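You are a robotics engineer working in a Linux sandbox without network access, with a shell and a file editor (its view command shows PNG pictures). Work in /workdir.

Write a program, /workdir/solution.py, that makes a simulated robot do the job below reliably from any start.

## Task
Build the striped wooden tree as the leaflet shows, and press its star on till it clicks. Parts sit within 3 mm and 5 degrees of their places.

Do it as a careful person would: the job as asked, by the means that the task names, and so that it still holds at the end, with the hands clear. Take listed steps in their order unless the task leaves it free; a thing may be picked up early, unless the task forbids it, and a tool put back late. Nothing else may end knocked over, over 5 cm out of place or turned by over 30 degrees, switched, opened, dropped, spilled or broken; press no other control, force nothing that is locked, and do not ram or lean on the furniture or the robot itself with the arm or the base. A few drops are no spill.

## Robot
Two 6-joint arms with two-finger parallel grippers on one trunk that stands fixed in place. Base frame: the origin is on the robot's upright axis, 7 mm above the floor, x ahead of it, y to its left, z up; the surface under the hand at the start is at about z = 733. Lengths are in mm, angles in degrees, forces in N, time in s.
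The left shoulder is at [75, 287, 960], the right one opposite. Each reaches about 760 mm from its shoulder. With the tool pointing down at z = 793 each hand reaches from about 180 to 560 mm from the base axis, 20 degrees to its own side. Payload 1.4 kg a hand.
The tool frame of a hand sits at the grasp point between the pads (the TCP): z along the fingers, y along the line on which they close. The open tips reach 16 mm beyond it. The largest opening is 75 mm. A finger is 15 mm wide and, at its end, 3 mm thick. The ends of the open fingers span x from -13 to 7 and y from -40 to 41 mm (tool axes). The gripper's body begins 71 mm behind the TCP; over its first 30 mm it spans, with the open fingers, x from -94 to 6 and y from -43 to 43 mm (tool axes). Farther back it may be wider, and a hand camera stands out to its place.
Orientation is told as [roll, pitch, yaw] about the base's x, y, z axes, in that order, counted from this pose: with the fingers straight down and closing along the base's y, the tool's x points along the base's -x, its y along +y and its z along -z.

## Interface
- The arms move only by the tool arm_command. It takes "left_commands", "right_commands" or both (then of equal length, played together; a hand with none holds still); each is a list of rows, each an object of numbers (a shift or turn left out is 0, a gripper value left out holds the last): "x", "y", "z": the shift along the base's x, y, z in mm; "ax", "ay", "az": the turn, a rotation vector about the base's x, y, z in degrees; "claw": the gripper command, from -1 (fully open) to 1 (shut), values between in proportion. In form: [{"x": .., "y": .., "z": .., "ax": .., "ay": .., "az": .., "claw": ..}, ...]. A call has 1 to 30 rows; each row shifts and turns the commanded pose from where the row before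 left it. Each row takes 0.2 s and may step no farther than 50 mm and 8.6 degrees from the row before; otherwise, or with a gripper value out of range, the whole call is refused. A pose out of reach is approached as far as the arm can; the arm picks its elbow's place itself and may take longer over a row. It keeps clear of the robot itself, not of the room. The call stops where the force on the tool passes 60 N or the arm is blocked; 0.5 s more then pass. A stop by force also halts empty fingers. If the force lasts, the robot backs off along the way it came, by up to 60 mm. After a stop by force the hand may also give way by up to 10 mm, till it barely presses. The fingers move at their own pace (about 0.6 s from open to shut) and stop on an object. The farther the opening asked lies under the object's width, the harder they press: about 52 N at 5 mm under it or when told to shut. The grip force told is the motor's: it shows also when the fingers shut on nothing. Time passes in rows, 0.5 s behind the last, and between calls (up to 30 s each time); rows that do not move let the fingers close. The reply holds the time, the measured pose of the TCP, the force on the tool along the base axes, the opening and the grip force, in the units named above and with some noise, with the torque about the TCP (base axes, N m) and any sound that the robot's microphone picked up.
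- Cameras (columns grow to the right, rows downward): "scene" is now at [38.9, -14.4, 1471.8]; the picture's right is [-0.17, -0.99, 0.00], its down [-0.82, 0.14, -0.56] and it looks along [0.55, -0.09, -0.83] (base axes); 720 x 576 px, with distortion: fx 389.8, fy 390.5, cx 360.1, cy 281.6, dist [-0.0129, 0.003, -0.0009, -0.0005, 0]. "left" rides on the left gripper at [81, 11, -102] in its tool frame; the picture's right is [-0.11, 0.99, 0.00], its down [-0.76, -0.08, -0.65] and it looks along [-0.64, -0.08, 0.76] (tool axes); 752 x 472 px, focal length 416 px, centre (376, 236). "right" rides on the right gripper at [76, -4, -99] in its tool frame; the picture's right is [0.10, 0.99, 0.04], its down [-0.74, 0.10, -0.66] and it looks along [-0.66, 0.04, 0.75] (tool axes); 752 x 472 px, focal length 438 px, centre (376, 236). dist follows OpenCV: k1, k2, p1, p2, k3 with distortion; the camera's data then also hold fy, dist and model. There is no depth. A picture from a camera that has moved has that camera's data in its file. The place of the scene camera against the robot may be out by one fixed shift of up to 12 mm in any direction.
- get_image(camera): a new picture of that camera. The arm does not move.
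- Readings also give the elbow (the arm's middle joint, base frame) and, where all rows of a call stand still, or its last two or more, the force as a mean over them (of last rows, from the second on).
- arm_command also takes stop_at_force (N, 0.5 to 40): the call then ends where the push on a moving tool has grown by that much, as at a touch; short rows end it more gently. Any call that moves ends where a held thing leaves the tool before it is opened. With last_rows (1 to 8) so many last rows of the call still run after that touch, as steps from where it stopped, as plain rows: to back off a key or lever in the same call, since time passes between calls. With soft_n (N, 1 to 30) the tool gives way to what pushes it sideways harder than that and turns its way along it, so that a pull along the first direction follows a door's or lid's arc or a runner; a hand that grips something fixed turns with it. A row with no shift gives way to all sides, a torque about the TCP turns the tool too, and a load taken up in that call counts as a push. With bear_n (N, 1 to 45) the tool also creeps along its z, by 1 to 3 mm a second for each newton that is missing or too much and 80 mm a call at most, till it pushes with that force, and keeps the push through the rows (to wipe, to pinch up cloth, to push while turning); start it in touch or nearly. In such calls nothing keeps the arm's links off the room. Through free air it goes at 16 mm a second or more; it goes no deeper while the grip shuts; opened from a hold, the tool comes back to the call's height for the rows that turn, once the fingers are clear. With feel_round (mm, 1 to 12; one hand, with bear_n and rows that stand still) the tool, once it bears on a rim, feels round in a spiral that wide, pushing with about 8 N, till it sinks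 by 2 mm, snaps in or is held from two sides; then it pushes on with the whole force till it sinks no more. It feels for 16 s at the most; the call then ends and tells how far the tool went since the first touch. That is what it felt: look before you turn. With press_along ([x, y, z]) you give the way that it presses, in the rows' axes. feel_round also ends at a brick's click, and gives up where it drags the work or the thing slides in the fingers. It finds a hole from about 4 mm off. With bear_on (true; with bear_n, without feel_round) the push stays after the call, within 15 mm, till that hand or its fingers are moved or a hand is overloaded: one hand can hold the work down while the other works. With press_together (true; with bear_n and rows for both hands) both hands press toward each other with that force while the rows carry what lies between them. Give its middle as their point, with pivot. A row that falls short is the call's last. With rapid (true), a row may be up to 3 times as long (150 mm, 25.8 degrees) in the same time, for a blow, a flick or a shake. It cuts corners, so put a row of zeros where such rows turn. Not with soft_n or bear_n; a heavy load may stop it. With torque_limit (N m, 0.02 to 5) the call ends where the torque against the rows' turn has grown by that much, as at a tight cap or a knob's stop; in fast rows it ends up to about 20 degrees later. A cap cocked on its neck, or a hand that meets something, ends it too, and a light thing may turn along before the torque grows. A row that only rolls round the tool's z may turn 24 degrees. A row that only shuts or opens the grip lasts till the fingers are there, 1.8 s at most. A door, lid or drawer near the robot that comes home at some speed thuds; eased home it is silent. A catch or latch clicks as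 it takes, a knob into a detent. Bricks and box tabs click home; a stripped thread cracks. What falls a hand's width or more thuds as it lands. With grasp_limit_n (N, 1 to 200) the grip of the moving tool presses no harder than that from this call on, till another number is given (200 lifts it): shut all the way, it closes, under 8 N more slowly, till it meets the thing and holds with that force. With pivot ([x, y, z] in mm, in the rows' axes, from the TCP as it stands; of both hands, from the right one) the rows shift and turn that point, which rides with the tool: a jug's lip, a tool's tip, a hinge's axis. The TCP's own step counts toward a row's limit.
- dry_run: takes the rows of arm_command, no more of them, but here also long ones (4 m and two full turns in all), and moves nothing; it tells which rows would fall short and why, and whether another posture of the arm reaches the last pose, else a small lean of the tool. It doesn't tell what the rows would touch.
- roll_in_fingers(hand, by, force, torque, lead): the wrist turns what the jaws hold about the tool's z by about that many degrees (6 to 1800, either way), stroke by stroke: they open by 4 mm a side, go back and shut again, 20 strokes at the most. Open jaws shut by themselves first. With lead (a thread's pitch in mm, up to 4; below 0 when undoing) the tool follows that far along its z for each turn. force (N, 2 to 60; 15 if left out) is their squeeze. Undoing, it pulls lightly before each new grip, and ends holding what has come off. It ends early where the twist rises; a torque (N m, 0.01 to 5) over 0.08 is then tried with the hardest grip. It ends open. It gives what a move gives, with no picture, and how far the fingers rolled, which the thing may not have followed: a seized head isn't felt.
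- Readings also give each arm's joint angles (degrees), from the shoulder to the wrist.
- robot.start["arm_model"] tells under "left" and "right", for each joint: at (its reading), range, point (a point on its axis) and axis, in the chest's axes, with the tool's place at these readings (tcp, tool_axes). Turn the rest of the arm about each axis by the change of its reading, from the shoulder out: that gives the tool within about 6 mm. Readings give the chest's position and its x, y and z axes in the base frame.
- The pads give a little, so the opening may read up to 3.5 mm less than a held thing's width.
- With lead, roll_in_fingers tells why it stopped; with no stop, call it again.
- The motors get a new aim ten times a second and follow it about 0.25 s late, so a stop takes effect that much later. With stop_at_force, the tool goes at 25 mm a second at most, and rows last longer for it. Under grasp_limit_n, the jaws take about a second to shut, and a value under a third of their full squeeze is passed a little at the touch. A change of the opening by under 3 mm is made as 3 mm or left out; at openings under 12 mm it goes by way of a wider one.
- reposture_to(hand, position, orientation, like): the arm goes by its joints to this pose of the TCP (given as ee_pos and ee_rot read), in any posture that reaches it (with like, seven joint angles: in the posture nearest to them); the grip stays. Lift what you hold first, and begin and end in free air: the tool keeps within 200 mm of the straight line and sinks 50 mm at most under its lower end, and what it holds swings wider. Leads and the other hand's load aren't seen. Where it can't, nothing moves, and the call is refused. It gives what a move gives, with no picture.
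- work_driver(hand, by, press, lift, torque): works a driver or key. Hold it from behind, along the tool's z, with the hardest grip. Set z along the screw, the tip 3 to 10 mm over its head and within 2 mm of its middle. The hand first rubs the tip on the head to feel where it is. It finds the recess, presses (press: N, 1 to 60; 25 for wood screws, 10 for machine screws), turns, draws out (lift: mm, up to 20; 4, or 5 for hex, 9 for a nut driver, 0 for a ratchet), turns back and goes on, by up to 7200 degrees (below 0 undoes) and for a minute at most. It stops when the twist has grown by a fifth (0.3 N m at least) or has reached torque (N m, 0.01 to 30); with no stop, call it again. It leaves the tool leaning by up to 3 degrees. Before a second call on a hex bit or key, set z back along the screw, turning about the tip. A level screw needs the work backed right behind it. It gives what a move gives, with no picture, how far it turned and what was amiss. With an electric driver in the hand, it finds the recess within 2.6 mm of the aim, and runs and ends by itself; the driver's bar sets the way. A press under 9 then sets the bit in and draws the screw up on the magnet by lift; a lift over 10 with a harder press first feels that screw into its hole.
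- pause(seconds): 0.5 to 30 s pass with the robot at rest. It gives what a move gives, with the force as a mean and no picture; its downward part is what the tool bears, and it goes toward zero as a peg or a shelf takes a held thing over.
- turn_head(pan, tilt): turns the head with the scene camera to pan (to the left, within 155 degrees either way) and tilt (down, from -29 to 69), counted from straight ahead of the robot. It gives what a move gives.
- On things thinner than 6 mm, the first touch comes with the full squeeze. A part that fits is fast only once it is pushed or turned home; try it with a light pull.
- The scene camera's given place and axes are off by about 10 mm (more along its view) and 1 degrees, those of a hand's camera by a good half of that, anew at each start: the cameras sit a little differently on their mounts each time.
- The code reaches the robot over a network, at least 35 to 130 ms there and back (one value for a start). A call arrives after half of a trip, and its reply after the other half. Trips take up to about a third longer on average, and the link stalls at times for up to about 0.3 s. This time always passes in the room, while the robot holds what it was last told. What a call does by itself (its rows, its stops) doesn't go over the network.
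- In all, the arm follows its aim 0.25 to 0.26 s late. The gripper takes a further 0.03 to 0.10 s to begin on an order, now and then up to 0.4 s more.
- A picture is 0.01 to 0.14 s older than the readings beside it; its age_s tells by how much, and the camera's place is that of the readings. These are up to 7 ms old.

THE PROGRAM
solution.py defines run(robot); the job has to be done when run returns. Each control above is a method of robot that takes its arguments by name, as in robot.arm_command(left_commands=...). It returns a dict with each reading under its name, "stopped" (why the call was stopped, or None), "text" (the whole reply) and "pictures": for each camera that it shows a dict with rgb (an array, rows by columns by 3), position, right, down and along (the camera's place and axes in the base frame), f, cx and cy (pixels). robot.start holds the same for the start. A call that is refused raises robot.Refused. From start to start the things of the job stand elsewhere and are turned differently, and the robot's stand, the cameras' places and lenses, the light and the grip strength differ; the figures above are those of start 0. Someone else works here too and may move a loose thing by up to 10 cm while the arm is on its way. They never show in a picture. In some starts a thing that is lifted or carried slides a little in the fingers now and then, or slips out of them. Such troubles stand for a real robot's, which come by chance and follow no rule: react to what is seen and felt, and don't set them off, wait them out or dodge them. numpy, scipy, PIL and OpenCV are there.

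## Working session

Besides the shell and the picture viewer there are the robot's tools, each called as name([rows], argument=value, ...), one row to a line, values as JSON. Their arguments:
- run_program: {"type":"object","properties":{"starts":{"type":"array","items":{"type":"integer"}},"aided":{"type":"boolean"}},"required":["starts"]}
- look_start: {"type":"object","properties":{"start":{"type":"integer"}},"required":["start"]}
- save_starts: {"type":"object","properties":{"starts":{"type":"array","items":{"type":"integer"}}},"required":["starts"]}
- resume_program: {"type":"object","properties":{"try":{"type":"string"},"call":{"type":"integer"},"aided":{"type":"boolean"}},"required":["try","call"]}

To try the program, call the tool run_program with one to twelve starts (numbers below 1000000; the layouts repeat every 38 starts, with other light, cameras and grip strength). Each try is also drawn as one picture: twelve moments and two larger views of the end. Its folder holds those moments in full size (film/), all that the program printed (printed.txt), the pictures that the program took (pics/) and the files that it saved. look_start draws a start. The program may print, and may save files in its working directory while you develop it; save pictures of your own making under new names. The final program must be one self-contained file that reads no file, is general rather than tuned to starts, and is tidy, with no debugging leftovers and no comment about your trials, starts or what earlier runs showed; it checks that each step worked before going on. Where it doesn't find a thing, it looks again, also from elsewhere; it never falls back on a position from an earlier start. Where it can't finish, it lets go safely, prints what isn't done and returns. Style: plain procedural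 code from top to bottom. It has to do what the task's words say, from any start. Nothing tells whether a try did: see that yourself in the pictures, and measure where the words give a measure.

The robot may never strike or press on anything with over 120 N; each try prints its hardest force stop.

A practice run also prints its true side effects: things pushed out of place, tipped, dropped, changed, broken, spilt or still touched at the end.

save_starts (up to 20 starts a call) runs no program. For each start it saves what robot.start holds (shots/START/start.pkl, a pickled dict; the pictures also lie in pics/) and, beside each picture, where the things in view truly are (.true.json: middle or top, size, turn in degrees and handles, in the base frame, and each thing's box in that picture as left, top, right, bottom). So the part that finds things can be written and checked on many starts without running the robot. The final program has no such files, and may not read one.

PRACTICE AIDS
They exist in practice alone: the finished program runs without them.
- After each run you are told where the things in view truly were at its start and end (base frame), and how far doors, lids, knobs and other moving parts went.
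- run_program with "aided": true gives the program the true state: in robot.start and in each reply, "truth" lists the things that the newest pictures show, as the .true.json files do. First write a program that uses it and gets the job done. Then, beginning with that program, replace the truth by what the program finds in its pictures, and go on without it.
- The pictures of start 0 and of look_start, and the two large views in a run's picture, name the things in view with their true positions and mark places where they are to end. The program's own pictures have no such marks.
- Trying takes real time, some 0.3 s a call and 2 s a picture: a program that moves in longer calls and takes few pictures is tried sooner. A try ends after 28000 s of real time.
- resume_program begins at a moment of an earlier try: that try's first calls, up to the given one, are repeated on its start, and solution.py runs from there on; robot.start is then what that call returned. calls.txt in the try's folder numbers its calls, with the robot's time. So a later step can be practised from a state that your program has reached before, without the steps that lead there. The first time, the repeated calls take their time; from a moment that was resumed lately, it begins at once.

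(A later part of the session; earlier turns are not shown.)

```bash
cd /workdir && cat src/h_task.py
```

```text
# ---------------------------------------------------------------- looking

DISTINCT_FIRST = ["green", "teal", "blue", "purple", "red", "pink", "star", "orange", "foot", "trunk", "cream"]


def look(world, camera):
    """Takes a picture and corrects the state by every part in it; view.seen tells which were as expected."""
    view = take_view(world, camera)
    if view is None:
        raise Setback(f"the {camera} camera doesn't see the board")
    names = [name for name in DISTINCT_FIRST if name in known_parts(world)]
    view.seen = {name: follow(world, view, name) for name in names}
    if any(view.seen.values()):
        view.seen.update({name: follow(world, view, name) for name in names if view.seen[name] is False})
    if any(view.seen[name] for name in riders(world, "foot")):
        view.seen["foot"] = True
    return view


def halt_at(world, hand, posture):
    go(world, hand, posture, WIDEST)
    send(world, hand, [slack(world.arms[hand])])


def look_from(world, hand, posture):
    halt_at(world, hand, posture)
    return look(world, hand)


def look_at(world, hand, name):
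    """Makes sure of a loose part's place with a hand's camera, also if it was moved a little."""
    expected = middle_of(world, name, where(world, name))
    loosen(world, name, [3, 3, 0.3, 0, 0, 3])
    if name in world.doubted:
        forget(world, name)
    view = look(world, hand)
    if view.seen.get(name, False) is False and not search(world, view, name):
        world.mirages.append((name, expected))
        forget(world, name)
        raise Setback(f"the {name} part is not where it was")


def forget(world, name):
    """A part has to be found anew; the foot is kept clear of at its old place till then."""
    world.missing.add(name)
    if name != "foot":
        world.nodes[name].parent = world.nodes[name].pose = None


def find_missing(world, view):
    for name in DISTINCT_FIRST:
        if name in world.missing and name != world.offered:
            search(world, view, name)
    if world.peg is None and world.calibrated and "star" not in world.missing:
        world.peg = inverse(world.board) @ where(world, "star")


def sits_on_tree(world, view, name):
    """Whether a part shows in its place on the post. It is then part of the tree, the star only once it has clicked."""
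    perched = name == "star" and not world.clicked
    assume(world, name, "foot", shift(z=seat_of(world, name) + 6 * perched), [0.5, 0.5, 1 + 3 * perched, 0.7, 0.7, 2.5])
    if not follow(world, view, name):
        forget(world, name)
        return False
    world.missing.discard(name)
    if perched:
        hand_over(world, name, None)
    return True


def rest(world, hand):
    go(world, hand, REST[hand])
    if world.arms[hand].opening < WIDEST - 3:
        set_fingers(world, hand, WIDEST)


def survey(world):
    """Looks over the table with the empty hands out of the way, and finds the parts that were moved."""
    for hand in sorted(HANDS, key=lambda hand: -strides(world.arms[hand].joints, REST[hand])):
        if not riders(world, hand):
            rest(world, hand)
    view = look(world, "scene")
    moved = [name for name in riders(world, None) if view.seen[name] is False]
    if "foot" in moved or world.stand is None:
        find_board(world, view)
    for name in moved:
        search(world, view, name)
    find_missing(world, view)
    if world.calibrated and world.backdrop is None and not (world.missing or world.doubted):
        note_backdrop(world, view)


def bearing(hand, point):
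    away = point[:2] - SHOULDER[hand][:2]
    return np.degrees(np.arctan2(away[Y], away[X]))


def swerve(world):
    """A turn by which a look that is repeated comes from elsewhere."""
    return world.dice.uniform(-20, 20) * min(world.setbacks, 5)


def look_over(world, hand, point, turn=0, tilt=0):
    """A picture of a spot on the table from well above it."""
    distance = 420 if "foot" in world.missing else 300
    return look_from(world, hand, viewpoint(
        world, hand, np.r_[point[:2], world.level], bearing(hand, point) + turn, tilt, distance, 35, 90))


def look_closer(world, name):
    """Makes sure from above of a part that is in doubt."""
    middle = middle_of(world, name, where(world, name))
    hand = HANDS[int(middle[Y] < 0)]
    halt_at(world, hand, viewpoint(world, hand, middle, bearing(hand, middle) + swerve(world), -10, 270))
    look_at(world, hand, name)


def side_view(world, hand, target):
    """A posture in which a hand's camera sees a point at the tree from that hand's side."""
    heading = (yaw_of(where(world, "foot")) + 90) % 180 - 180 * (hand == "left")
    return viewpoint(world, hand, target, heading, 40, 280, -15, 48)


def inspect_tree(world, name):
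    """Sees from either side whether a part that was last known over the post has come to sit on it."""
    for hand in HANDS:
        with contextlib.suppress(Setback):
            rest(world, OTHER[hand])
            target = where(world, "foot")[:3, 3] + [0, 0, seat_of(world, name) / 2 + 100]
            if sits_on_tree(world, look_from(world, hand, side_view(world, hand, target)), name):
                break
    world.offered = None


def scan(world, name):
    """Looks for a part all over the board and round it with the hands' cameras."""
    spots = carried(world.board, grid((130, -110), (0, -190, -380, 190, 380), [0]))
    for spot in spots:
        hand = HANDS[int(spot[Y] < 0)]
        with contextlib.suppress(Setback):
            rest(world, OTHER[hand])
            find_missing(world, look_over(world, hand, spot, tilt=-10))
        if name not in world.missing:
            return
    world.setbacks += 4
    world.offered = name if name == next_part(world) else None
    raise Setback(f"the {name} part can't be found")


def calibrate(world):
    """Shows the parts to each hand's camera from several sides, so that the filter learns the arms' errors."""
    for hand in HANDS:
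        places = np.array([where(world, name)[:2, 3] for name in known_parts(world)])
        nearest = places[length(places - SHOULDER[hand][:2] * [1, 0.6] - [330, 0]).argsort()[:4]]
        for point, turn, tilt in zip(nearest, (0, 50, -50, 0), (-10, -5, -5, 15)):
            find_missing(world, look_over(world, hand, (point + nearest.mean(0)) / 2, turn, tilt))
        rest(world, hand)
    world.calibrated = True


# ---------------------------------------------------------------- taking and putting down

def approach(world, hand, name, grasp, opening):
    """Brings the tool, step by step and looking each time, to a pose on a loose part."""
    middle = middle_of(world, name, where(world, name))
    heading = yaw_of(where(world, name) @ grasp @ DOWN) + swerve(world)
    halt_at(world, hand, viewpoint(world, hand, middle, heading, 0, 240 + SHAPES[name].size[Z] / 2))
    for close in (False, True):
        planned = where(world, name)
        look_at(world, hand, name)
        tool = where(world, name) @ grasp
        if abs(way_between(planned, where(world, name))).max() > 10:
            raise Setback(f"the {name} part lies elsewhere than was thought")
        if close:
            slide(world, hand, shift(z=1) @ tool)
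        else:
            go(world, hand, readings_for(world, hand, backed_off(tool)), opening)
    loosen(world, name, [2, 2, 0.3, 0, 0, 1])
    if look(world, hand).seen[name] is False:
        back_off(world, hand)
        raise Setback(f"the {name} part is not at the fingers")
    settle(world, hand, hand, where(world, name) @ grasp, [1.5, 1.5, 2, 2, 2, 2])


def pick(world, plan):
    """Takes a part and lifts it, unless it is on the post already."""
    hand, name = plan.hand, plan.name
    world.offered, world.offers = name if on_post(world, name) else None, 0
    approach(world, hand, name, plan.grasp, plan.opening)
    set_fingers(world, hand, 0)
    if not -5 < world.arms[hand].opening - plan.width < 10:
        set_fingers(world, hand, max(plan.opening, world.arms[hand].opening + 10))
        back_off(world, hand)
        forget(world, name)
        raise Setback(f"the fingers did not close on the {name} part")
    hand_over(world, name, hand)
    centre_in_fingers(world, name)
    if not world.offered:
        slide(world, hand, shift(z=50) @ where(world, hand))
        if not check_hold(world, hand, name):
            world.offers = MOST_OFFERS


def centre_in_fingers(world, name):
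    """Closing pads turn a part's faces flat against them and push it to their middle."""
    node = world.nodes[name]
    across = node.pose[:3, abs(node.pose[Y, :3]).argmax()]
    squaring = Rotation.align_vectors([[0, np.sign(across[Y]), 0]], [across])[0].as_matrix()
    squared = shift(z=8) @ pose(axes=squaring) @ shift(z=-8) @ node.pose
    centred = shift(y=-middle_of(world, name, squared)[Y]) @ squared
    assume(world, name, node.parent, centred, [2.5, 0.7, 2, 1, 3, 1.3])


def check_hold(world, hand, name):
    """Sees that a part is still in the fingers, and tells whether it is clear how it sits there."""
    loosen(world, name, [1.5, 0.2, 1.5, 0.3, 2, 0.3], where(world, hand))
    view = look(world, hand)
    if world.arms[hand].opening < 2:
        raise Setback(f"the {name} part has slipped from the fingers")
    return view.seen[name] or follow_slid(world, view, hand, name) is not False


def follow_slid(world, view, hand, name):
    """Finds a held part again that may have slid in the fingers."""
    loosen(world, name, [7, 2, 7, 5, 10, 5], where(world, hand))
    return follow(world, view, name)


def let_go(world, hand, name, gap=20):
    """Opens the fingers and backs away; a finger that lies under the part is first drawn out lengthwise."""
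    opening = clear_opening(world, name, inverse(world.nodes[name].pose), gap)
    hand_over(world, name, None)
    set_fingers(world, hand, max(opening, world.arms[hand].opening + gap))
    if abs(where(world, hand)[Z, Y]) > 0.5:
        slide(world, hand, where(world, hand) @ shift(z=-25), 5)
    back_off(world, hand)


def put_down(world, hand, name, places):
    """Sets the held part down at the best of the places, as squarely as the hand can."""
    grasps = inverse(world.nodes[name].pose) @ EASED
    costs, poses = setting_down(world, hand, name, grasps, *places)
    if not np.isfinite(costs.min()):
        raise Setback(f"the {name} part can't be set down")
    eased = np.isfinite(costs).argmax()
    goal = poses[eased] @ grasps[eased] @ world.nodes[name].pose
    go(world, hand, readings_for(world, hand, shift(z=45) @ goal @ inverse(world.nodes[name].pose)))
    sure = check_hold(world, hand, name)
    slide(world, hand, goal @ inverse(world.nodes[name].pose), 8)
    if where(world, name)[Z, 3] - goal[Z, 3] > 12 + 2 * world.setbacks:
        slide(world, hand, shift(z=35) @ where(world, hand))
        raise Setback(f"something lies where the {name} part is to be set down")
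    settle(world, hand, name, goal, [8, 8, 2, 3, 3, 5])
    frame = where(world, name)
    let_go(world, hand, name, 14)
    lay(world, name, shift(*frame[:2, 3], world.level) @ spin(Z, yaw_of(frame)))
    if eased or tilt_of(goal) > 1 or not sure:
        forget(world, name)


def move(world, name, most=np.inf):
    """Moves a part to a better place, if that can be done at no more than the given cost."""
    places = places_for(world, name)
    plan = len(places[0]) and moving_grasp(world, name, places)
    if not plan or plan.cost > most:
        return False
    pick(world, plan)
    put_down(world, plan.hand, name, places)
    return True


def drag(world, name):
    """Draws a part that no grasp reaches over a free stretch, with the shut fingertips behind it or else on its top."""
    frame = where(world, name)
    ways = [way for way in 70 * unit(free_places(world, name)[:, :2, 3] - frame[:2, 3])
            if free_room(world, name, shift(*np.outer(way, (0.3, 0.6, 0.9, 1.2))) @ frame)[0].min() > 10]
    if not ways or (name == "star" and upright(world, name)):
        return False
    top = np.r_[middle_of(world, name, frame)[:2], carried(frame, SHAPES[name].corners * world.scale)[:, Z].max() + 3]
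    hand, way = HANDS[int(top[Y] < 0)], np.r_[ways[0], 0]
    behind = -way / (abs(way @ frame[:3, :3]) / (SHAPES[name].size / 2 + 9)).max()
    hook, turn, pitch, roll = grid((0, 1), range(-45, 46, 15), range(-30, 66, 5), range(-105, 106, 15)).T
    tools = (shift(*(top + np.outer(hook, behind)).T) @ spin(Z, bearing(hand, top) + turn) @ spin(Y, -pitch)
             @ spin(Z, roll) @ DOWN @ shift(z=-17))
    costs = reaching(world, hand, name, tools, 0) + reaching(world, hand, name, pose(way) @ tools, 0)
    costs += abs(pitch) / 40 + 5 * (1 - hook)
    if not np.isfinite(costs.min()):
        return False
    approach(world, hand, name, inverse(frame) @ tools[costs.argmin()], 0)
    pressing = shift(z=-18) @ where(world, hand)
    slide(world, hand, pressing)
    slide(world, hand, pose(way) @ pressing, 6, start=pressing)
    back_off(world, hand)
    forget(world, name)
    return True


def make_way(world, name):
    """Gets a part to where it can be taken: by moving it, or else a neighbour that is in the way."""
    distances = {other: length(where(world, other)[:2, 3] - where(world, name)[:2, 3]) for other in riders(world, None)}
    neighbours = [other for other in sorted(distances, key=distances.get)[1:] if distances[other] < 200]
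    if not (move(world, name) or drag(world, name)
            or any(move(world, other, most) for most in (HOPELESS, np.inf) for other in neighbours)):
        world.doubted.add(name)
        raise Setback(f"the {name} part lies where it can't be taken")


# ---------------------------------------------------------------- building

def watch_post(world, hand, name):
    """Brings the other hand's camera to where it sees the held part and the top of the post."""
    world.offered = name
    ahead = (where(world, name) - where(world, hand))[:3, 3] * [0.4, 0.4, 0]
    target = where(world, "foot")[:3, 3] + ahead + [0, 0, POST_TOP * world.scale]
    go(world, OTHER[hand], side_view(world, OTHER[hand], target))


def over_post(world, name, height):
    """The pose of a held part in line with the post, at a height above the foot's underside."""
    foot = where(world, "foot")
    return foot @ shift(z=height) @ spin(Z, 180 * (foot[:3, X] @ where(world, name)[:3, X] < 0))


def sunk(world, name):
    """How far a part's underside is below the top of the post."""
    return POST_TOP * world.scale - seen_from(world, "foot", name)[0][Z, 3]


def off_axis(world, name):
    return length(seen_from(world, "foot", name)[0][:2, 3])


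def on_post(world, name):
    return name != "foot" and sunk(world, name) > 5.5 and off_axis(world, name) < 6


def watch(world, hand, name):
    """Measures the held part against the post with both hands' cameras."""
    loosen(world, "foot", [1, 1, 0.1, 0, 0, 1])
    sure = check_hold(world, hand, name)
    view = look(world, OTHER[hand])
    if not view.seen["foot"]:
        raise Setback("the foot is not where it was")
    if view.seen[name] is False:
        view.seen[name] = follow_slid(world, view, hand, name)
    if not (sure or view.seen[name]):
        raise Setback(f"the {name} part does not sit in the fingers as it should")


def shoulder_turn(world, hand, drop):
    """The turn of the shoulder alone that lowers a held part; at the post's height it goes straight down."""
    return np.eye(6)[1] * np.degrees(drop / (length(where(world, "foot")[:2, 3] - SHOULDER[hand][:2]) - 20))


def poised(world, hand, name):
    """The pose of a held part just over the post, set back and leaning so that the dip makes it right."""
    goal = over_post(world, name, POST_TOP * world.scale + POISE)
    outward = spin(Z, bearing(hand, goal[:3, 3]) - yaw_of(goal))
    return goal @ outward @ shift(-0.3) @ spin(Y, -shoulder_turn(world, hand, POISE + DIP)[1]) @ inverse(outward)


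def line_up(world, hand, name):
    """Brings the held part's hole just over the post."""
    top, grasp = POST_TOP * world.scale, inverse(world.nodes[name].pose)
    way = 180 * threading(world, hand, name, grasp[None]).argmin()
    go(world, hand, readings_for(world, hand, where(world, "foot") @ shift(z=top + HOVER) @ spin(Z, way) @ grasp))
    watch_post(world, hand, name)
    for leeway in np.linspace(1, 1.6, 8):
        watch(world, hand, name)
        goal = poised(world, hand, name)
        miss = way_between(where(world, name), goal)
        if max(length(miss[:2]) / (0.7 if world.offers > 1 else 1), abs(miss[Z]) / 5, *abs(miss[3:]) / 2) < leeway:
            return
        if length(miss[:3]) > 8:
            slide(world, hand, goal @ inverse(world.nodes[name].pose), 8)
        settle(world, hand, name, goal, [0.6, 0.6, 3.5, 1.2, 1.2, 1.2])
    raise Setback(f"the {name} part does not come in line with the post")


def wiggle(world, hand, name, force):
    """Pushes the held part lightly down and to all sides in turn, first toward the wrist, from which it skids away."""
    arm = world.arms[hand]
    to_wrist = (true_links(world, hand, arm.joints)[3] - where(world, name))[:3, 3]
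    angles = np.arctan2(to_wrist[Y], to_wrist[X]) + np.radians(np.r_[0, range(0, 361, 45)])
    ways = np.vstack([np.c_[np.cos(angles) / 2, np.sin(angles) / 2, -np.ones(len(angles))], [0, 0, -1], [0, 0, 0]])
    send(world, hand, slack(arm) + lead_for(hand, arm.joints, world.nodes[name].pose[:3, 3], force * ways))


def dip(world, hand, name):
    """Lowers the held part onto the top of the post, with a wiggle where it catches on the tip."""
    arm = world.arms[hand]
    stickiness, forces, caught = arm.stickiness, [3, 4, 5], False
    for _ in range(7):
        depth = sunk(world, name)
        if depth > DIP - 3 or off_axis(world, name) > 7 + max(depth, 0):
            break
        if caught and forces:
            wiggle(world, hand, name, forces.pop(0))
            caught = False
        else:
            drop = min(DIP - depth, 11)
            push_joints(world, hand, shoulder_turn(world, hand, drop))
            caught = sunk(world, name) > -2 and (sunk(world, name) < depth + drop / 2 or off_axis(world, name) > 2.5)
    arm.stickiness = np.minimum(arm.stickiness, stickiness + 0.1)
    if sunk(world, name) > 5 and off_axis(world, name) > 2.5:
        height = POST_TOP * world.scale - max(sunk(world, name), DIP)
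        settle(world, hand, name, over_post(world, name, height), [2, 2, 3, 2.5, 2.5, 3])


def lead_down(world, hand, name):
    """Leads the held part down the post as far as the hand can follow, or till it binds; let go, it slides on."""
    grasp, top = inverse(world.nodes[name].pose), POST_TOP * world.scale
    first, last = sunk(world, name), top - lowest_hold(world, name, grasp) - 1
    with contextlib.suppress(Setback):
        for depth in np.linspace(first, last, max(int((last - first) / 45 + 1.9), 1))[1:]:
            slide(world, hand, over_post(world, name, top - depth) @ grasp, 10)
            if sunk(world, name) < depth - 18:
                break


def press_home(world, hand):
    """Gives the star short, straight pushes, each firmer than the last, till it has clicked."""
    arm = world.arms[hand]
    start = slack(arm)
    lead = lead_for(hand, arm.joints + arm.error, world.nodes["star"].pose[:3, 3], [0, 0, -1])
    for peak in STAR_PUSHES:
        forces = np.interp(range(24), (0, 8, 10, 12, 14, 23), (0, STAR_PUSHES[0], peak, peak, STAR_PUSHES[0], 0))
        with contextlib.suppress(Setback):
            send(world, hand, start + np.outer(forces, lead))
        if world.clicked or arm.opening < 2:
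            break


def thread(world, hand, name):
    """Puts the held part onto the post and leads it down, or presses it home if it is the star."""
    world.offers += 1
    world.arms[hand].tries += 1
    if on_post(world, name):
        watch_post(world, hand, name)
    else:
        line_up(world, hand, name)
    try:
        dip(world, hand, name)
        watch(world, hand, name)
        if not on_post(world, name):
            raise Setback(f"the {name} part did not go onto the post")
    except Setback:
        slide(world, hand, over_post(world, name, POST_TOP * world.scale + HOVER) @ inverse(world.nodes[name].pose), 8)
        raise
    if name == "star":
        press_home(world, hand)
    else:
        lead_down(world, hand, name)
    let_go(world, hand, name)
    forget(world, name)
    loosen(world, "foot", [3, 3, 0.1, 0, 0, 3])
    if not any(sits_on_tree(world, look(world, camera), name) for camera in (OTHER[hand], hand)):
        raise Setback(f"the {name} part does not show in its place")
    if name == "star" and not world.clicked:
        raise Setback("the star did not click")


def advance(world, name):
    """Does the next step toward getting a part onto the tree, whichever that is."""
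    for hand in HANDS:
        for held in riders(world, hand):
            if (held == name and world.offers < MOST_OFFERS
                    and np.isfinite(threading(world, hand, name, inverse(world.nodes[name].pose)[None]).min())):
                return thread(world, hand, name)
            if world.arms[hand].tries >= 2 * MOST_OFFERS:  # the tree's place may be to blame
                world.stand = None
            return put_down(world, hand, held, places_for(world, held))
    if "foot" in world.missing:
        return scan(world, "foot")
    if not world.calibrated:
        return calibrate(world)
    if name in world.missing and name == world.offered:
        return inspect_tree(world, name)
    if name in world.missing or (world.missing and world.stand is None and not world.setbacks):
        return scan(world, min(world.missing, key=ORDER.index))
    foot = where(world, "foot")
    if world.stand is None or abs(way_between(world.stand, foot)[:2]).max() > 35 or tilt_of(foot) > 4:
        worth = np.inf if tilt_of(foot) > 4 else effort_after(world, "foot", foot) - len(loose_parts(world))
        move(world, "foot", worth)
        world.stand = where(world, "foot")
        return None
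    plan = direct_grasp(world, name)
    if plan:
        return pick(world, plan)
    return look_closer(world, name) if name in world.doubted else make_way(world, name)


def note_losses(world):
    """What has slipped from the fingers has to be found again."""
    for hand in HANDS:
        for name in riders(world, hand):
            send(world, hand, [slack(world.arms[hand])])
            if world.arms[hand].opening < 2:
                frame = where(world, name)
                lay(world, name, shift(*frame[:2, 3], world.level) @ spin(Z, yaw_of(frame)))
                forget(world, name)


def raise_arms(world):
    for hand in HANDS:
        raised = joints_for(hand, shift(z=50) @ world.arms[hand].aim)
        glide(world, hand, [np.clip(raised, LOWEST + 4, HIGHEST - 4), REST[hand]], 50)


def add_part(world, name):
    """Works till a part is on the tree, and tells whether it is."""
    world.setbacks, world.body_margin, steps = 0, BODY_MARGIN, 0
    for arm in world.arms.values():
        arm.tries = 0
    while steps < MOST_STEPS and world.setbacks < MOST_SETBACKS:
        steps += 1
        try:
            if world.board is None:
                raise_arms(world)
            if world.setbacks:
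                note_losses(world)
            if world.setbacks or not any(riders(world, hand) for hand in HANDS):
                survey(world)
            if next_part(world) == name:
                advance(world, name)
        except (Setback, world.robot.Refused) as setback:
            print(f"Trying again: {setback}")
            world.setbacks += 1
        if next_part(world) != name:
            return True
    return False


def stand_clear(world):
    """Sets down what is still held and takes the hands away."""
    for hand in HANDS:
        for name in riders(world, hand):
            with contextlib.suppress(Setback, world.robot.Refused):
                if not on_post(world, name):
                    put_down(world, hand, name, places_for(world, name))
        with contextlib.suppress(Setback, world.robot.Refused):
            for name in riders(world, hand):
                let_go(world, hand, name)
            rest(world, hand)


def run(robot):
    world = new_world(robot)
    finished = all(add_part(world, name) for name in ORDER)
    if world.board is not None:
        stand_clear(world)
    if finished:
        print("The tree is built and its star has clicked on.")
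    else:
        print("Not done; not on the tree:", ", ".join(ORDER[ORDER.index(next_part(world)):]))
```

```bash
cd /workdir && cat src/c_arm.py; for f in runs/045_start390/pics/3[2-7]*.json; do echo $f $(python3 -c "import json;d=json.load(open('$f'));print({k:d[k] for k in d if k in ('position','time_s','t','age_s')})"); done; cat dev/mk.sh; ls dev
```

```text
# ---------------------------------------------------------------- the arms' geometry

HANDS = ["left", "right"]
OTHER = {"left": "right", "right": "left"}
SHOULDER = {"left": np.array([60.0, 300, 960]), "right": np.array([60.0, -300, 960])}
# For each joint: its place on the link before, its axis, its sense and its reading when unturned.
CHAIN = [((0, 0, 0), Z, 1, 0), ((20, 0, 0), Y, 1, 0), ((0, 0, 264), Y, 1, 90),
         ((245, 0, 60), Y, 1, 90), ((0, 0, -74), X, -1, 90), ((0, 0, 0), Z, -1, 0)]
WRIST = np.array([-44, 0, -166.3])
DOWN = pose(axes=np.diag([-1.0, 1, -1]))
LOWEST, HIGHEST = np.array([-148, -88, 28, -88, 2, -118]), np.array([148, 118, 175, 88, 178, 118])
STIFFNESS = np.array([80, 80, 80, 10, 10, 10])  # N m for each radian
PLATFORM = grid((-150, 150), (-420, 420), (798, 848))
MAST = grid((-150, 45), (-55, 55), (848, 1550))
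ARM_BASE = grid((-50, 65), (-80, 80), (-112, 20))
WIDEST = 75.0
# Sections of a finger, from its root to its tip: z, least x, greatest x and thickness, in tool axes.
FINGER = np.array([[-71, -94, 6, 25], [-52, -90, 6, 25], [-34, -49, 6, 16.5],
                   [-12.5, -30, 6, 7.5], [9, -11, 6, 3.7], [15.5, -6, 6, 2.5]])


def links(hand, joints):
    """The frames of the six joints and of the tool, for one posture or for many."""
    frames = [shift(*SHOULDER[hand])]
    for i, (place, axis, sense, zero) in enumerate(CHAIN):
        frames.append(frames[-1] @ pose(place) @ spin(axis, sense * (joints[..., i] - zero)))
    return frames[1:] + [frames[-1] @ pose(WRIST) @ DOWN]


def joint_twists(frames):
    return np.array([sense * twists(frame)[:, 3 + axis] for frame, (_, axis, sense, _) in zip(frames, CHAIN)]).T


def joints_for(hand, tool):
    """The posture for a tool pose (or for many); out of reach, the elbow comes out beyond its limit."""
    wrist = tool[..., :3, 3] + tool[..., :3, :3] @ WRIST - SHOULDER[hand]
    swing = np.degrees(np.arctan2(wrist[..., Y], wrist[..., X]))
    axes = spin(Z, -swing) @ tool @ DOWN
    pitch = np.arctan2(axes[..., 0, 2], axes[..., 2, 2])
    lean = np.arcsin(np.clip(axes[..., 1, 2], -1, 1))
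    roll = np.arctan2(axes[..., 1, 0], axes[..., 1, 1])
    out, up = length(wrist[..., :2]) + 74 * np.sin(pitch) - 20, wrist[..., Z] + 74 * np.cos(pitch)
    upper, lower = 264, np.hypot(245, 60)
    bend = np.arccos(np.clip((out ** 2 + up ** 2 - upper ** 2 - lower ** 2) / (2 * upper * lower), -1, 1))
    shoulder = np.arctan2(out, up) - np.arctan2(lower * np.sin(bend), upper + lower * np.cos(bend))
    elbow = bend + np.arctan2(60, 245)
    return np.degrees(np.stack(
        [np.radians(swing), shoulder, elbow, pitch - shoulder - elbow + np.pi, np.pi / 2 + lean, -roll], -1))


def joint_room(joints):
    return np.minimum(joints - LOWEST, HIGHEST - joints).min(-1)


def row_of_balls(first, last, radius, count):
    return np.c_[np.linspace(first, last, count), np.full(count, radius)]


# Balls (x, y, z, radius) that cover the arm, each set with the number of the frame that carries it.
LINK_BALLS = [(1, row_of_balls((0, 0, 44), (0, 0, 264), 46, 6)),
              (2, row_of_balls((50, 0, 55), (245, 0, 60), 40, 6)),
              (3, row_of_balls((62, 0, -72), (0, 0, -65), 44, 3)),
              (6, row_of_balls((-44, 0, -160), (-44, 0, -110), 36, 3))]
CAMERA_BALLS = row_of_balls((87, -7, -110), (87, 7, -110), 20, 2)
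ROUGH_HAND = np.array([[-20, 0, -25, 50], [-44, -25, -75, 60], [-44, 25, -75, 60], [25, 0, -112, 25],
                       [78, 0, -105, 38]], float)


def link_balls(frames, on_tool):
    """Middles and radii of the balls on an arm's links, and of further ones on its tool."""
    sets = LINK_BALLS + [(6, on_tool)]
    return (np.concatenate([carried(frames[i], balls[:, :3]) for i, balls in sets], -2),
            np.concatenate([balls[:, 3] for _, balls in sets]))


def hand_balls(opening):
    """Small balls that cover the fingers, the gripper's body and the camera, in tool axes."""
    balls = []
    for z in np.linspace(14.5, -60, 11):
        low, high, thick = (np.interp(z, FINGER[:, 0], FINGER[:, i]) for i in (1, 2, 3))
        ys = opening / 2 + np.array([1, thick - 1])
        balls.append(grid(np.linspace(low + 1, high - 1, int((high - low) / 14) + 2), np.r_[ys, -ys], [z], [1]))
    balls.append(grid(np.linspace(-85, -3, 8), np.linspace(-33, 33, 7), [-72], [9]))
    balls.append(grid(np.linspace(-80, -8, 4), np.linspace(-30, 30, 3), [-84], [17]))
    return np.vstack(balls + [row_of_balls((-10, 0, -115), (88, 0, -111), 8, 8), CAMERA_BALLS])


def hand_bodies(opening):
    """Convex pieces of the fingers and of the gripper's body, in tool axes."""
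    bodies = [grid((-94, 6), (-43, 43), (-101, -71)), grid((-10, 6), (-opening / 2, 36 - opening / 2), (-71, -64))]
    for side in (-1, 1):
        sections = [grid((low, high), (side * opening / 2, side * (opening / 2 + thick)), [z])
                    for z, low, high, thick in FINGER]
        bodies += [np.vstack(pair) for pair in zip(sections, sections[1:])]
    return bodies
runs/045_start390/pics/326_left.json {'position': [119.4, -10.2, 1052.3], 'age_s': 0.122}
runs/045_start390/pics/327_right.json {'position': [250.3, -356.1, 982.8], 'age_s': 0.116}
runs/045_start390/pics/339_left.json {'position': [118.3, -6.0, 1049.0], 'age_s': 0.111}
runs/045_start390/pics/340_right.json {'position': [250.3, -356.1, 982.8], 'age_s': 0.114}
runs/045_start390/pics/352_left.json {'position': [119.6, -11.4, 1050.0], 'age_s': 0.135}
runs/045_start390/pics/353_right.json {'position': [250.3, -356.1, 982.8], 'age_s': 0.122}
runs/045_start390/pics/366_left.json {'position': [120.0, -26.9, 1052.1], 'age_s': 0.114}
runs/045_start390/pics/367_right.json {'position': [250.3, -356.1, 982.8], 'age_s': 0.107}
runs/045_start390/pics/370_scene.json {'position': [25.5, -25.3, 1462.4], 'age_s': 0.127}
runs/045_start390/pics/373_left.json {'position': [119.8, -23.0, 1068.7], 'age_s': 0.118}
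runs/045_start390/pics/374_right.json {'position': [316.8, -351.8, 977.5], 'age_s': 0.125}
cd /workdir; cat src/*.py dev/hook.py $1 > solution.py; python -c "import solution"
a.png
aims.py
arm.py
b.png
ba.py
c.png
c1.py
case_031_start299_190.pkl
case_036_start307_113.pkl
case_036_start307_114.pkl
case_036_start307_118.pkl
case_036_start307_132.pkl
case_036_start307_135.pkl
case_036_start307_171.pkl
case_036_start307_88.pkl
case_036_start307_93.pkl
case_036_start327_499.pkl
case_036_start327_502.pkl
case_036_start334_230.pkl
case_036_start334_233.pkl
case_036_start334_243.pkl
case_036_start334_298.pkl
case_039_start346_168.pkl
case_039_start346_198.pkl
case_039_start346_207.pkl
case_039_start346_226.pkl
case_040_start343_264.pkl
case_040_start343_271.pkl
case_040_start343_274.pkl
case_040_start347_104.pkl
case_040_start347_107.pkl
case_040_start347_109.pkl
case_040_start347_112.pkl
case_040_start347_115.pkl
case_040_start347_118.pkl
case_040_start347_122.pkl
case_040_start347_125.pkl
case_040_start347_128.pkl
case_040_start347_132.pkl
case_040_start347_135.pkl
case_040_start347_139.pkl
case_040_start347_142.pkl
case_040_start347_63.pkl
case_040_start347_69.pkl
case_040_start347_72.pkl
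col0.py
col1.py
crop.py
ed.py
fing.py
fing2.py
fits.py
hook.py
joints.py
joints2.py
k0.py
k1.py
kin.py
lib0.py
lib1.py
load.py
log.sh
m0.png
m12.png
m24.png
m36.png
mk.sh
mont.py
peek.py
pp2.pkl
pp7.pkl
pp9.pkl
probe.py
raw.py
replay.py
replay.txt
shapes0.py
startcams.pkl
sum.sh
survey.py
t1.py
t10.py
t11.py
t12.py
t13.py
t14.py
t15.py
t16.py
t17.py
t18.py
t19.py
t2.py
t20.py
t21.py
t22.py
t23.py
t24.py
t25.py
t26.py
t27.py
t28.py
t29.py
t3.py
t30.py
t31.py
t32.py
t33.py
t34.py
t35.py
t36.py
t37.py
t38.py
t39.py
t4.py
t40.py
t41.py
t42.py
t43.py
t44.py
t45.py
t46.py
t47.py
t48.py
t5.py
t6.py
t7.py
t9.py
trace.py
tt2.pkl
tt7.pkl
tt9.pkl
vis0.py
w262.pkl
w327.pkl
x_cam.py
x_drop.py
x_ease.py
x_fail.py
x_flip.py
x_press.py
x_resync.py
x_wig.py
```

View /workdir/runs/049_start390/film.png

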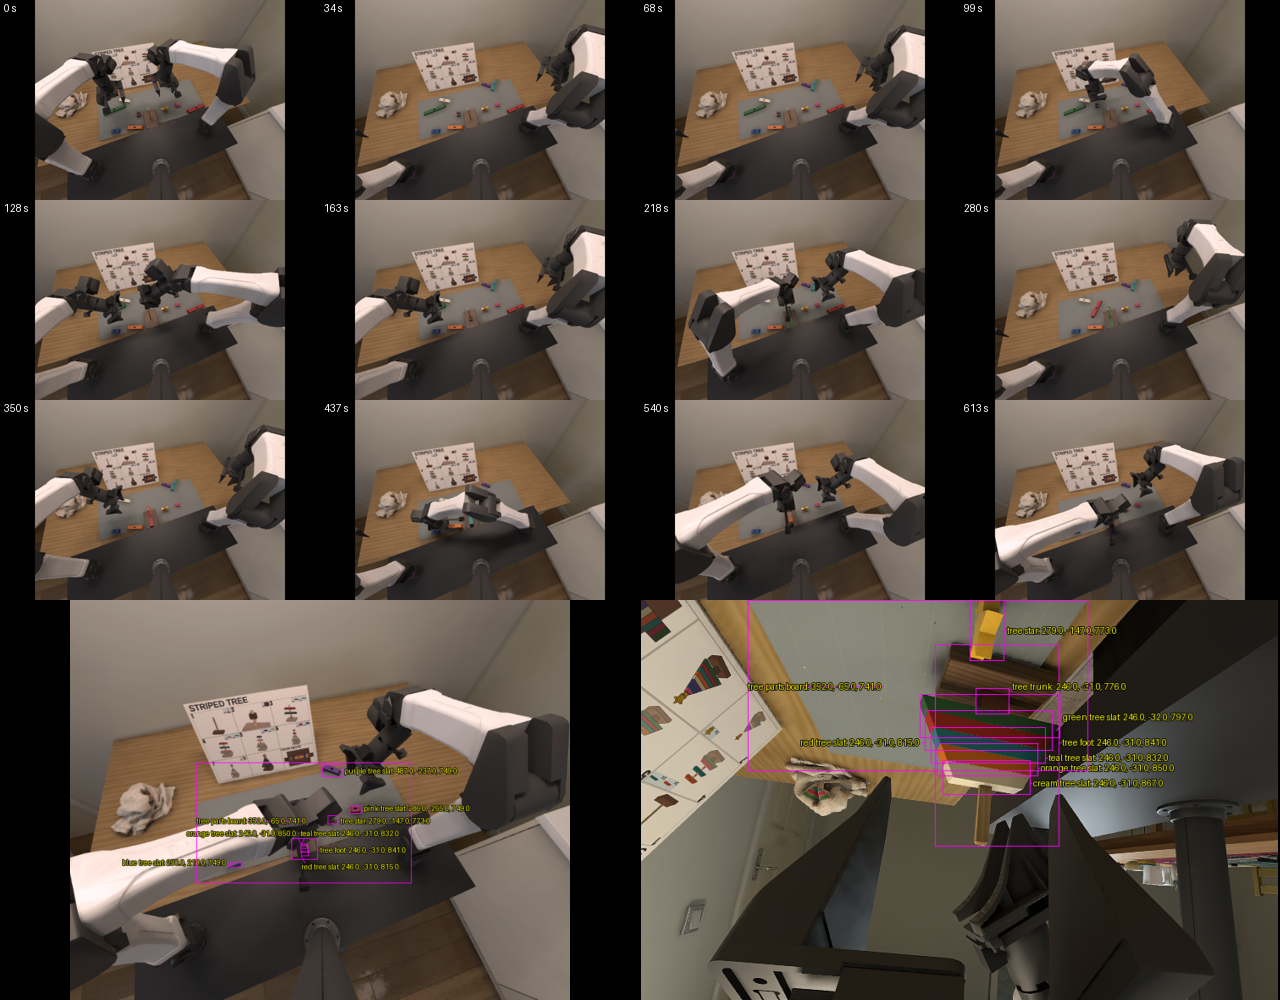

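```bash
cd /workdir && cat dev/hook.py; cat dev/replay.py; cat src/d_filter.py | head -150
```

```text
# ======== development harness (not part of the final program)
import sys, pickle, traceback, time
np.set_printoptions(precision=1, suppress=True, linewidth=200)
_W = SimpleNamespace(world=None, depth=0, calls=0, fits={}, views=[], keep=False)
class _Rec:
    def __init__(s, r): s.r = r; s.start = r.start; s.Refused = r.Refused; s.f = open('rec.pkl', 'wb'); s.put('start', {}, r.start)
    def put(s, n, k, v):
        v = dict(v); v['pictures'] = {c: {a: b for a, b in p.items() if a != 'rgb'} for c, p in (v.get('pictures') or {}).items()}
        pickle.dump((n, k, v), s.f); s.f.flush()
    def __getattr__(s, n):
        def f(**k):
            v = getattr(s.r, n)(**k); s.put(n, k, v); _W.calls += 1; return v
        return f
def _say(*a): print('%4d %5.0f' % (_W.calls, _W.world.reply['t']) + ' ' * _W.depth, *a)
def _wrap(name, after=None, enter=True):
    if name not in globals(): return
    f = globals()[name]
    def g(*a, **k):
        if enter: _say(name, *[x for x in a[1:] if isinstance(x, str)])
        _W.depth += 1
        try: r = f(*a, **k)
        finally: _W.depth -= 1
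        if after: after(r, *a, **k)
        return r
    globals()[name] = g
def _nw(r, *a): _W.world = r
_wrap('new_world', _nw, False)
def _fp(r, w, v, n, *a): _W.fits[n] = r; _W.view = v
_wrap('fit_part', _fp, False)
def _lk(v, w, c, *a):
    held = [n for h in HANDS for n in riders(w, h) if n != 'foot']
    rel = ''
    if held and 'foot' in known_parts(w):
        e = way_between(over_post(w, held[0], POST_TOP * w.scale), where(w, held[0]))
        rel = 'inhand %s' % step_between(np.eye(4), inverse(w.nodes[held[0]].pose))[:3] + (' post %s' % e if length(e[:2]) < 30 else '')
    _say('look', c, sum(map(bool, v.seen.values())), ' '.join('%s%s:%.2f/%.0f' % ('' if v.seen.get(n) else '!', n, f.support, f.surprise) for n, f in _W.fits.items() if f and (not v.seen.get(n) or n in held)), rel)
    if _W.keep and _W.keep(_W.calls):
        im = draw(w, v, _W.fits); im = im if c == 'scene' else im[::-1, ::-1].copy()
        cv2.putText(im, '%d %s' % (_W.calls, c), (5, 22), 0, .8, (0, 255, 255), 2); _W.views.append(im)
    _W.fits = {}
_wrap('look', _lk, False)
def _se(r, w, v, n, *a): _W.fits = {}; (_W.calls > 8 or not r) and _say('search', v.camera, n, r, (where(w, n)[:3, 3], round(float(yaw_of(where(w, n)))), round(float(tilt_of(where(w, n))))) if r else '')
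_wrap('search', _se, False)
def _st(r, w, h, n, g, t): _say('settled', n, r, way_between(g, where(w, n)))
_wrap('settle', _st, False)
def _sl(r, w, h, g, *a, **k): _say('slid', way_between(g, where(w, h)), 'F', w.reply[h + '_force'])
_wrap('slide', _sl, False)
def _sf(r, w, h, o, *a): o < 70 and _say('fingers', round(float(o)), w.arms[h].opening, w.reply[h + '_finger_force'])
_wrap('set_fingers', _sf, False)
def _ti(r, w, L):
    ex = [(k, v) for k, v in L.items() if not k.startswith(('left_', 'right_', 'chest', 'head', 'left joints', 'right joints')) and not k.startswith('stopped ') and k not in ('stops so far', 't', 'text', 'truth', 'pictures') and v is not None]
    if ex: _say('>>>', ex)
_wrap('take_in', _ti, False)
for _n in 'calibrate approach put_down move drag make_way thread line_up dip press_home let_go forget scan lead_down inspect_tree wiggle'.split(): _wrap(_n)
def _si(s, m): Exception.__init__(s, m); _say('SETBACK', m)
Setback.__init__ = _si
_run = run
def run(robot):
    out = sys.stdout; sys.stdout = open('out.txt', 'w', buffering=1)
    try: _run(_Rec(robot))
    except Exception: traceback.print_exc(file=sys.stdout)
    sys.stdout = out
    print(open('out.txt').read().splitlines()[-1][:200])
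# usage: replay.py run [call numbers to draw...]
exec(open('/workdir/dev/load.py').read())
RUN=glob.glob('/workdir/runs/'+sys.argv[1])[0]
if os.environ.get('NEW'): exec(open('/workdir/dev/hook.py').read())
else: exec(open(RUN+'/solution.py').read())
def records(run):
    f=open(run+'/rec.pkl','rb');L=[]
    while True:
        try: L.append(pickle.load(f))
        except EOFError: return L
class Done(BaseException): pass
class Fake:
    Refused=type('Refused',(Exception,),{})
    def __init__(s,last): s.L=records(RUN);s.last=last;s.pics=sorted(glob.glob(RUN+'/pics/*.png'),key=lambda p:int(os.path.basename(p).split('_')[0]))[3:];s.start=s.L[0][2]
    def __getattr__(s,n):
        def f(**k):
            if _W.calls>=min(s.last,len(s.L)-1): raise Done
            _W.calls+=1;m,kk,v=s.L[_W.calls]
            if m!=n or set(k)!=set(kk) or k.get('camera')!=kk.get('camera'): print('DIVERGED at',_W.calls,file=sys.stderr);raise Done
            for c,p in v['pictures'].items(): p['rgb']=cv2.imread(s.pics.pop(0))[...,::-1].copy()
            return v
        return f
want=list(map(int,sys.argv[2:]));_W.keep=lambda c:c in want
out=sys.stdout;sys.stdout=open('/workdir/dev/replay.txt','w')
try: _run(Fake(max(want) if want else 1e9))
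except (Done,Setback): pass
finally: sys.stdout.close();sys.stdout=out
w=_W.world
if _W.views: sheet(_W.views,min(3,len(_W.views)) if len(_W.views)!=4 else 2,'/workdir/dev/a.png',.8 if len(_W.views) not in(1,2,4) else 1)


# ---------------------------------------------------------------- what is known, and how well

SCALE, LEVEL = 0, 1
PLAY = np.array([0.1, 0.12, 0.15, 0.25, 0.25, 0.25])


def read_pose(reply, hand):
    axes = Rotation.from_euler("xyz", reply[hand + "_ee_rot"], degrees=True).as_matrix()
    return pose(reply[hand + "_ee_pos"], axes) @ DOWN


def given_pose(shot):
    left, _, right = np.linalg.svd(np.c_[shot["right"], shot["down"], shot["along"]])
    return pose(shot["position"], left @ right)


def new_world(robot):
    """The filter's state: the kit's scale (in percent), the board's level, the arms, cameras and parts."""
    world = SimpleNamespace(robot=robot, reply=robot.start, scale=1.0, level=745.0, board=None, peg=None,
                            head=np.eye(4), arms={}, nodes={}, greys={}, colours=dict(COLOURS),
                            missing=set(PARTS), doubted=set(), mirages=[], backdrop=None,
                            offered=None, offers=0, calibrated=False, stand=None,
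                            clicked=False, setbacks=0, body_margin=BODY_MARGIN, dice=np.random.default_rng(0))
    spread = [3.0, 10.0]

    def slots(values):
        spread.extend(values)
        return np.arange(len(spread) - 6, len(spread))

    world.nodes["scene camera"] = SimpleNamespace(parent="head", pose=np.eye(4), at=slots([10, 10, 14, 1, 1, 1]))
    for hand in HANDS:
        tool = read_pose(robot.start, hand)
        bracket = inverse(tool) @ given_pose(robot.start["pictures"][hand])
        world.arms[hand] = SimpleNamespace(
            joints=joints_for(hand, tool), aim=tool, bracket=bracket, opening=robot.start[hand + "_grip_width"],
            error=np.zeros(6), error_at=slots([0.6, 0.6, 0.9, 2.5, 2.5, 2.5]), play=np.zeros(6), play_at=slots(PLAY),
            drag=DRAG.copy(), stickiness=np.ones((2, 6)), finger_fits=0, tries=0, adrift=False)
        world.nodes[hand + " camera"] = SimpleNamespace(parent=hand, pose=bracket, at=slots([4, 4, 8, 0.5, 0.5, 0.5]))
        world.nodes[hand + " stand"] = SimpleNamespace(parent=None, pose=np.eye(4), at=slots([12, 12, 8] + [0.02] * 3))
    for name in PARTS:
        world.nodes[name] = SimpleNamespace(parent=None, pose=None, at=slots([1] * 6))
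    world.cov = np.diag(np.square(spread))
    near = np.diag([1 / 7.0 ** 2] * 3 + [0] * 4)  # each tool lies within some millimetres of its reading
    for hand in HANDS:
        absorb(world, None, hand, SimpleNamespace(frame=where(world, hand), scale=1, curvature=near, gradient=0))
    return world


def located(world, name):
    """The pose of a hand, camera or part, and how it shifts and turns with each entry of the state."""
    if name in HANDS:
        arm = world.arms[name]
        frames, slope = true_links(world, name, arm.joints), located(world, name + " stand")[1]
        slope[:, arm.error_at] = slope[:, arm.play_at] = joint_twists(frames)
        return frames[-1], slope
    if name in world.nodes:
        node = world.nodes[name]
        frame, slope = located(world, node.parent)
        slope[:, node.at] = twists(frame @ node.pose)
        return frame @ node.pose, slope
    return (world.head if name == "head" else np.eye(4)), np.zeros((6, len(world.cov)))


def true_links(world, hand, joints):
    """Where an arm's links truly are at these joint readings."""
    arm = world.arms[hand]
    return [world.nodes[hand + " stand"].pose @ frame for frame in links(hand, joints + arm.error + arm.play)]


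def readings_for(world, hand, tool):
    """The joint readings at which the tool truly has this pose."""
    arm = world.arms[hand]
    return joints_for(hand, inverse(world.nodes[hand + " stand"].pose) @ tool) - arm.error - arm.play


def where(world, name):
    return located(world, name)[0]


def seen_from(world, viewer, name):
    """The pose of one thing in the frame of another, and its slope in the thing's own axes."""
    (base, base_slope), (frame, slope) = located(world, viewer), located(world, name)
    return inverse(base) @ frame, twists(inverse(frame)) @ (slope - base_slope)


def known_parts(world):
    return [name for name in PARTS if world.nodes[name].pose is not None]


def riders(world, parent):
    return [name for name in known_parts(world) if world.nodes[name].parent == parent]


def correct(world, change):
    world.scale *= 1 + change[SCALE] / 100
    world.level += change[LEVEL]
    for arm in world.arms.values():
        arm.error, arm.play = arm.error + change[arm.error_at], arm.play + change[arm.play_at]
    for node in world.nodes.values():
        if node.pose is not None:
            node.pose = nudged(node.pose, change[node.at])


def absorb(world, viewer, name, fit):
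    """Takes in a measured pose and scale, given with the curvature and gradient of their cost."""
    total = np.zeros(len(world.cov))
    for _ in range(3):
        frame, slope = seen_from(world, viewer, name)
        slope = np.vstack([slope, np.eye(len(total))[SCALE]])
        gap = np.r_[step_between(frame, fit.frame), 100 * (fit.scale / world.scale - 1)] + slope @ total
        gain = world.cov @ slope.T @ inverse(np.eye(7) + fit.curvature @ slope @ world.cov @ slope.T)
        change = gain @ (fit.curvature @ gap - fit.gradient) - total
        correct(world, change)
        total += change
    world.cov = world.cov - gain @ fit.curvature @ slope @ world.cov
    world.cov = (world.cov + world.cov.T) / 2


def restate(world, at, slope):
    """Replaces some entries of the state by a linear function of the whole."""
    change = np.eye(len(world.cov))
    change[at] = slope
    world.cov = change @ world.cov @ change.T


def loosen(world, name, spread, axes=np.eye(4)):
    """Adds doubt about a part's pose: three shifts and three turns along the given axes."""
    own = np.kron(np.eye(2), where(world, name)[:3, :3].T @ axes[:3, :3]) * spread
    at = world.nodes[name].at
    world.cov[np.ix_(at, at)] += own @ own.T


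def hand_over(world, name, parent):
    """Lets a part ride on a hand, or on nothing, from where it is now."""
    node = world.nodes[name]
    frame, slope = seen_from(world, parent, name)
    node.parent, node.pose = parent, frame
    restate(world, node.at, slope)


def assume(world, name, parent, frame, spread):
    """Forgets a part's pose and takes a new one; without a parent, its height goes with the board's."""
    node = world.nodes[name]
    node.parent, node.pose = parent, frame
    slope = np.zeros((6, len(world.cov)))
    if parent is None:
        slope[:3, LEVEL] = frame[Z, :3]
    elif parent == "foot":
```

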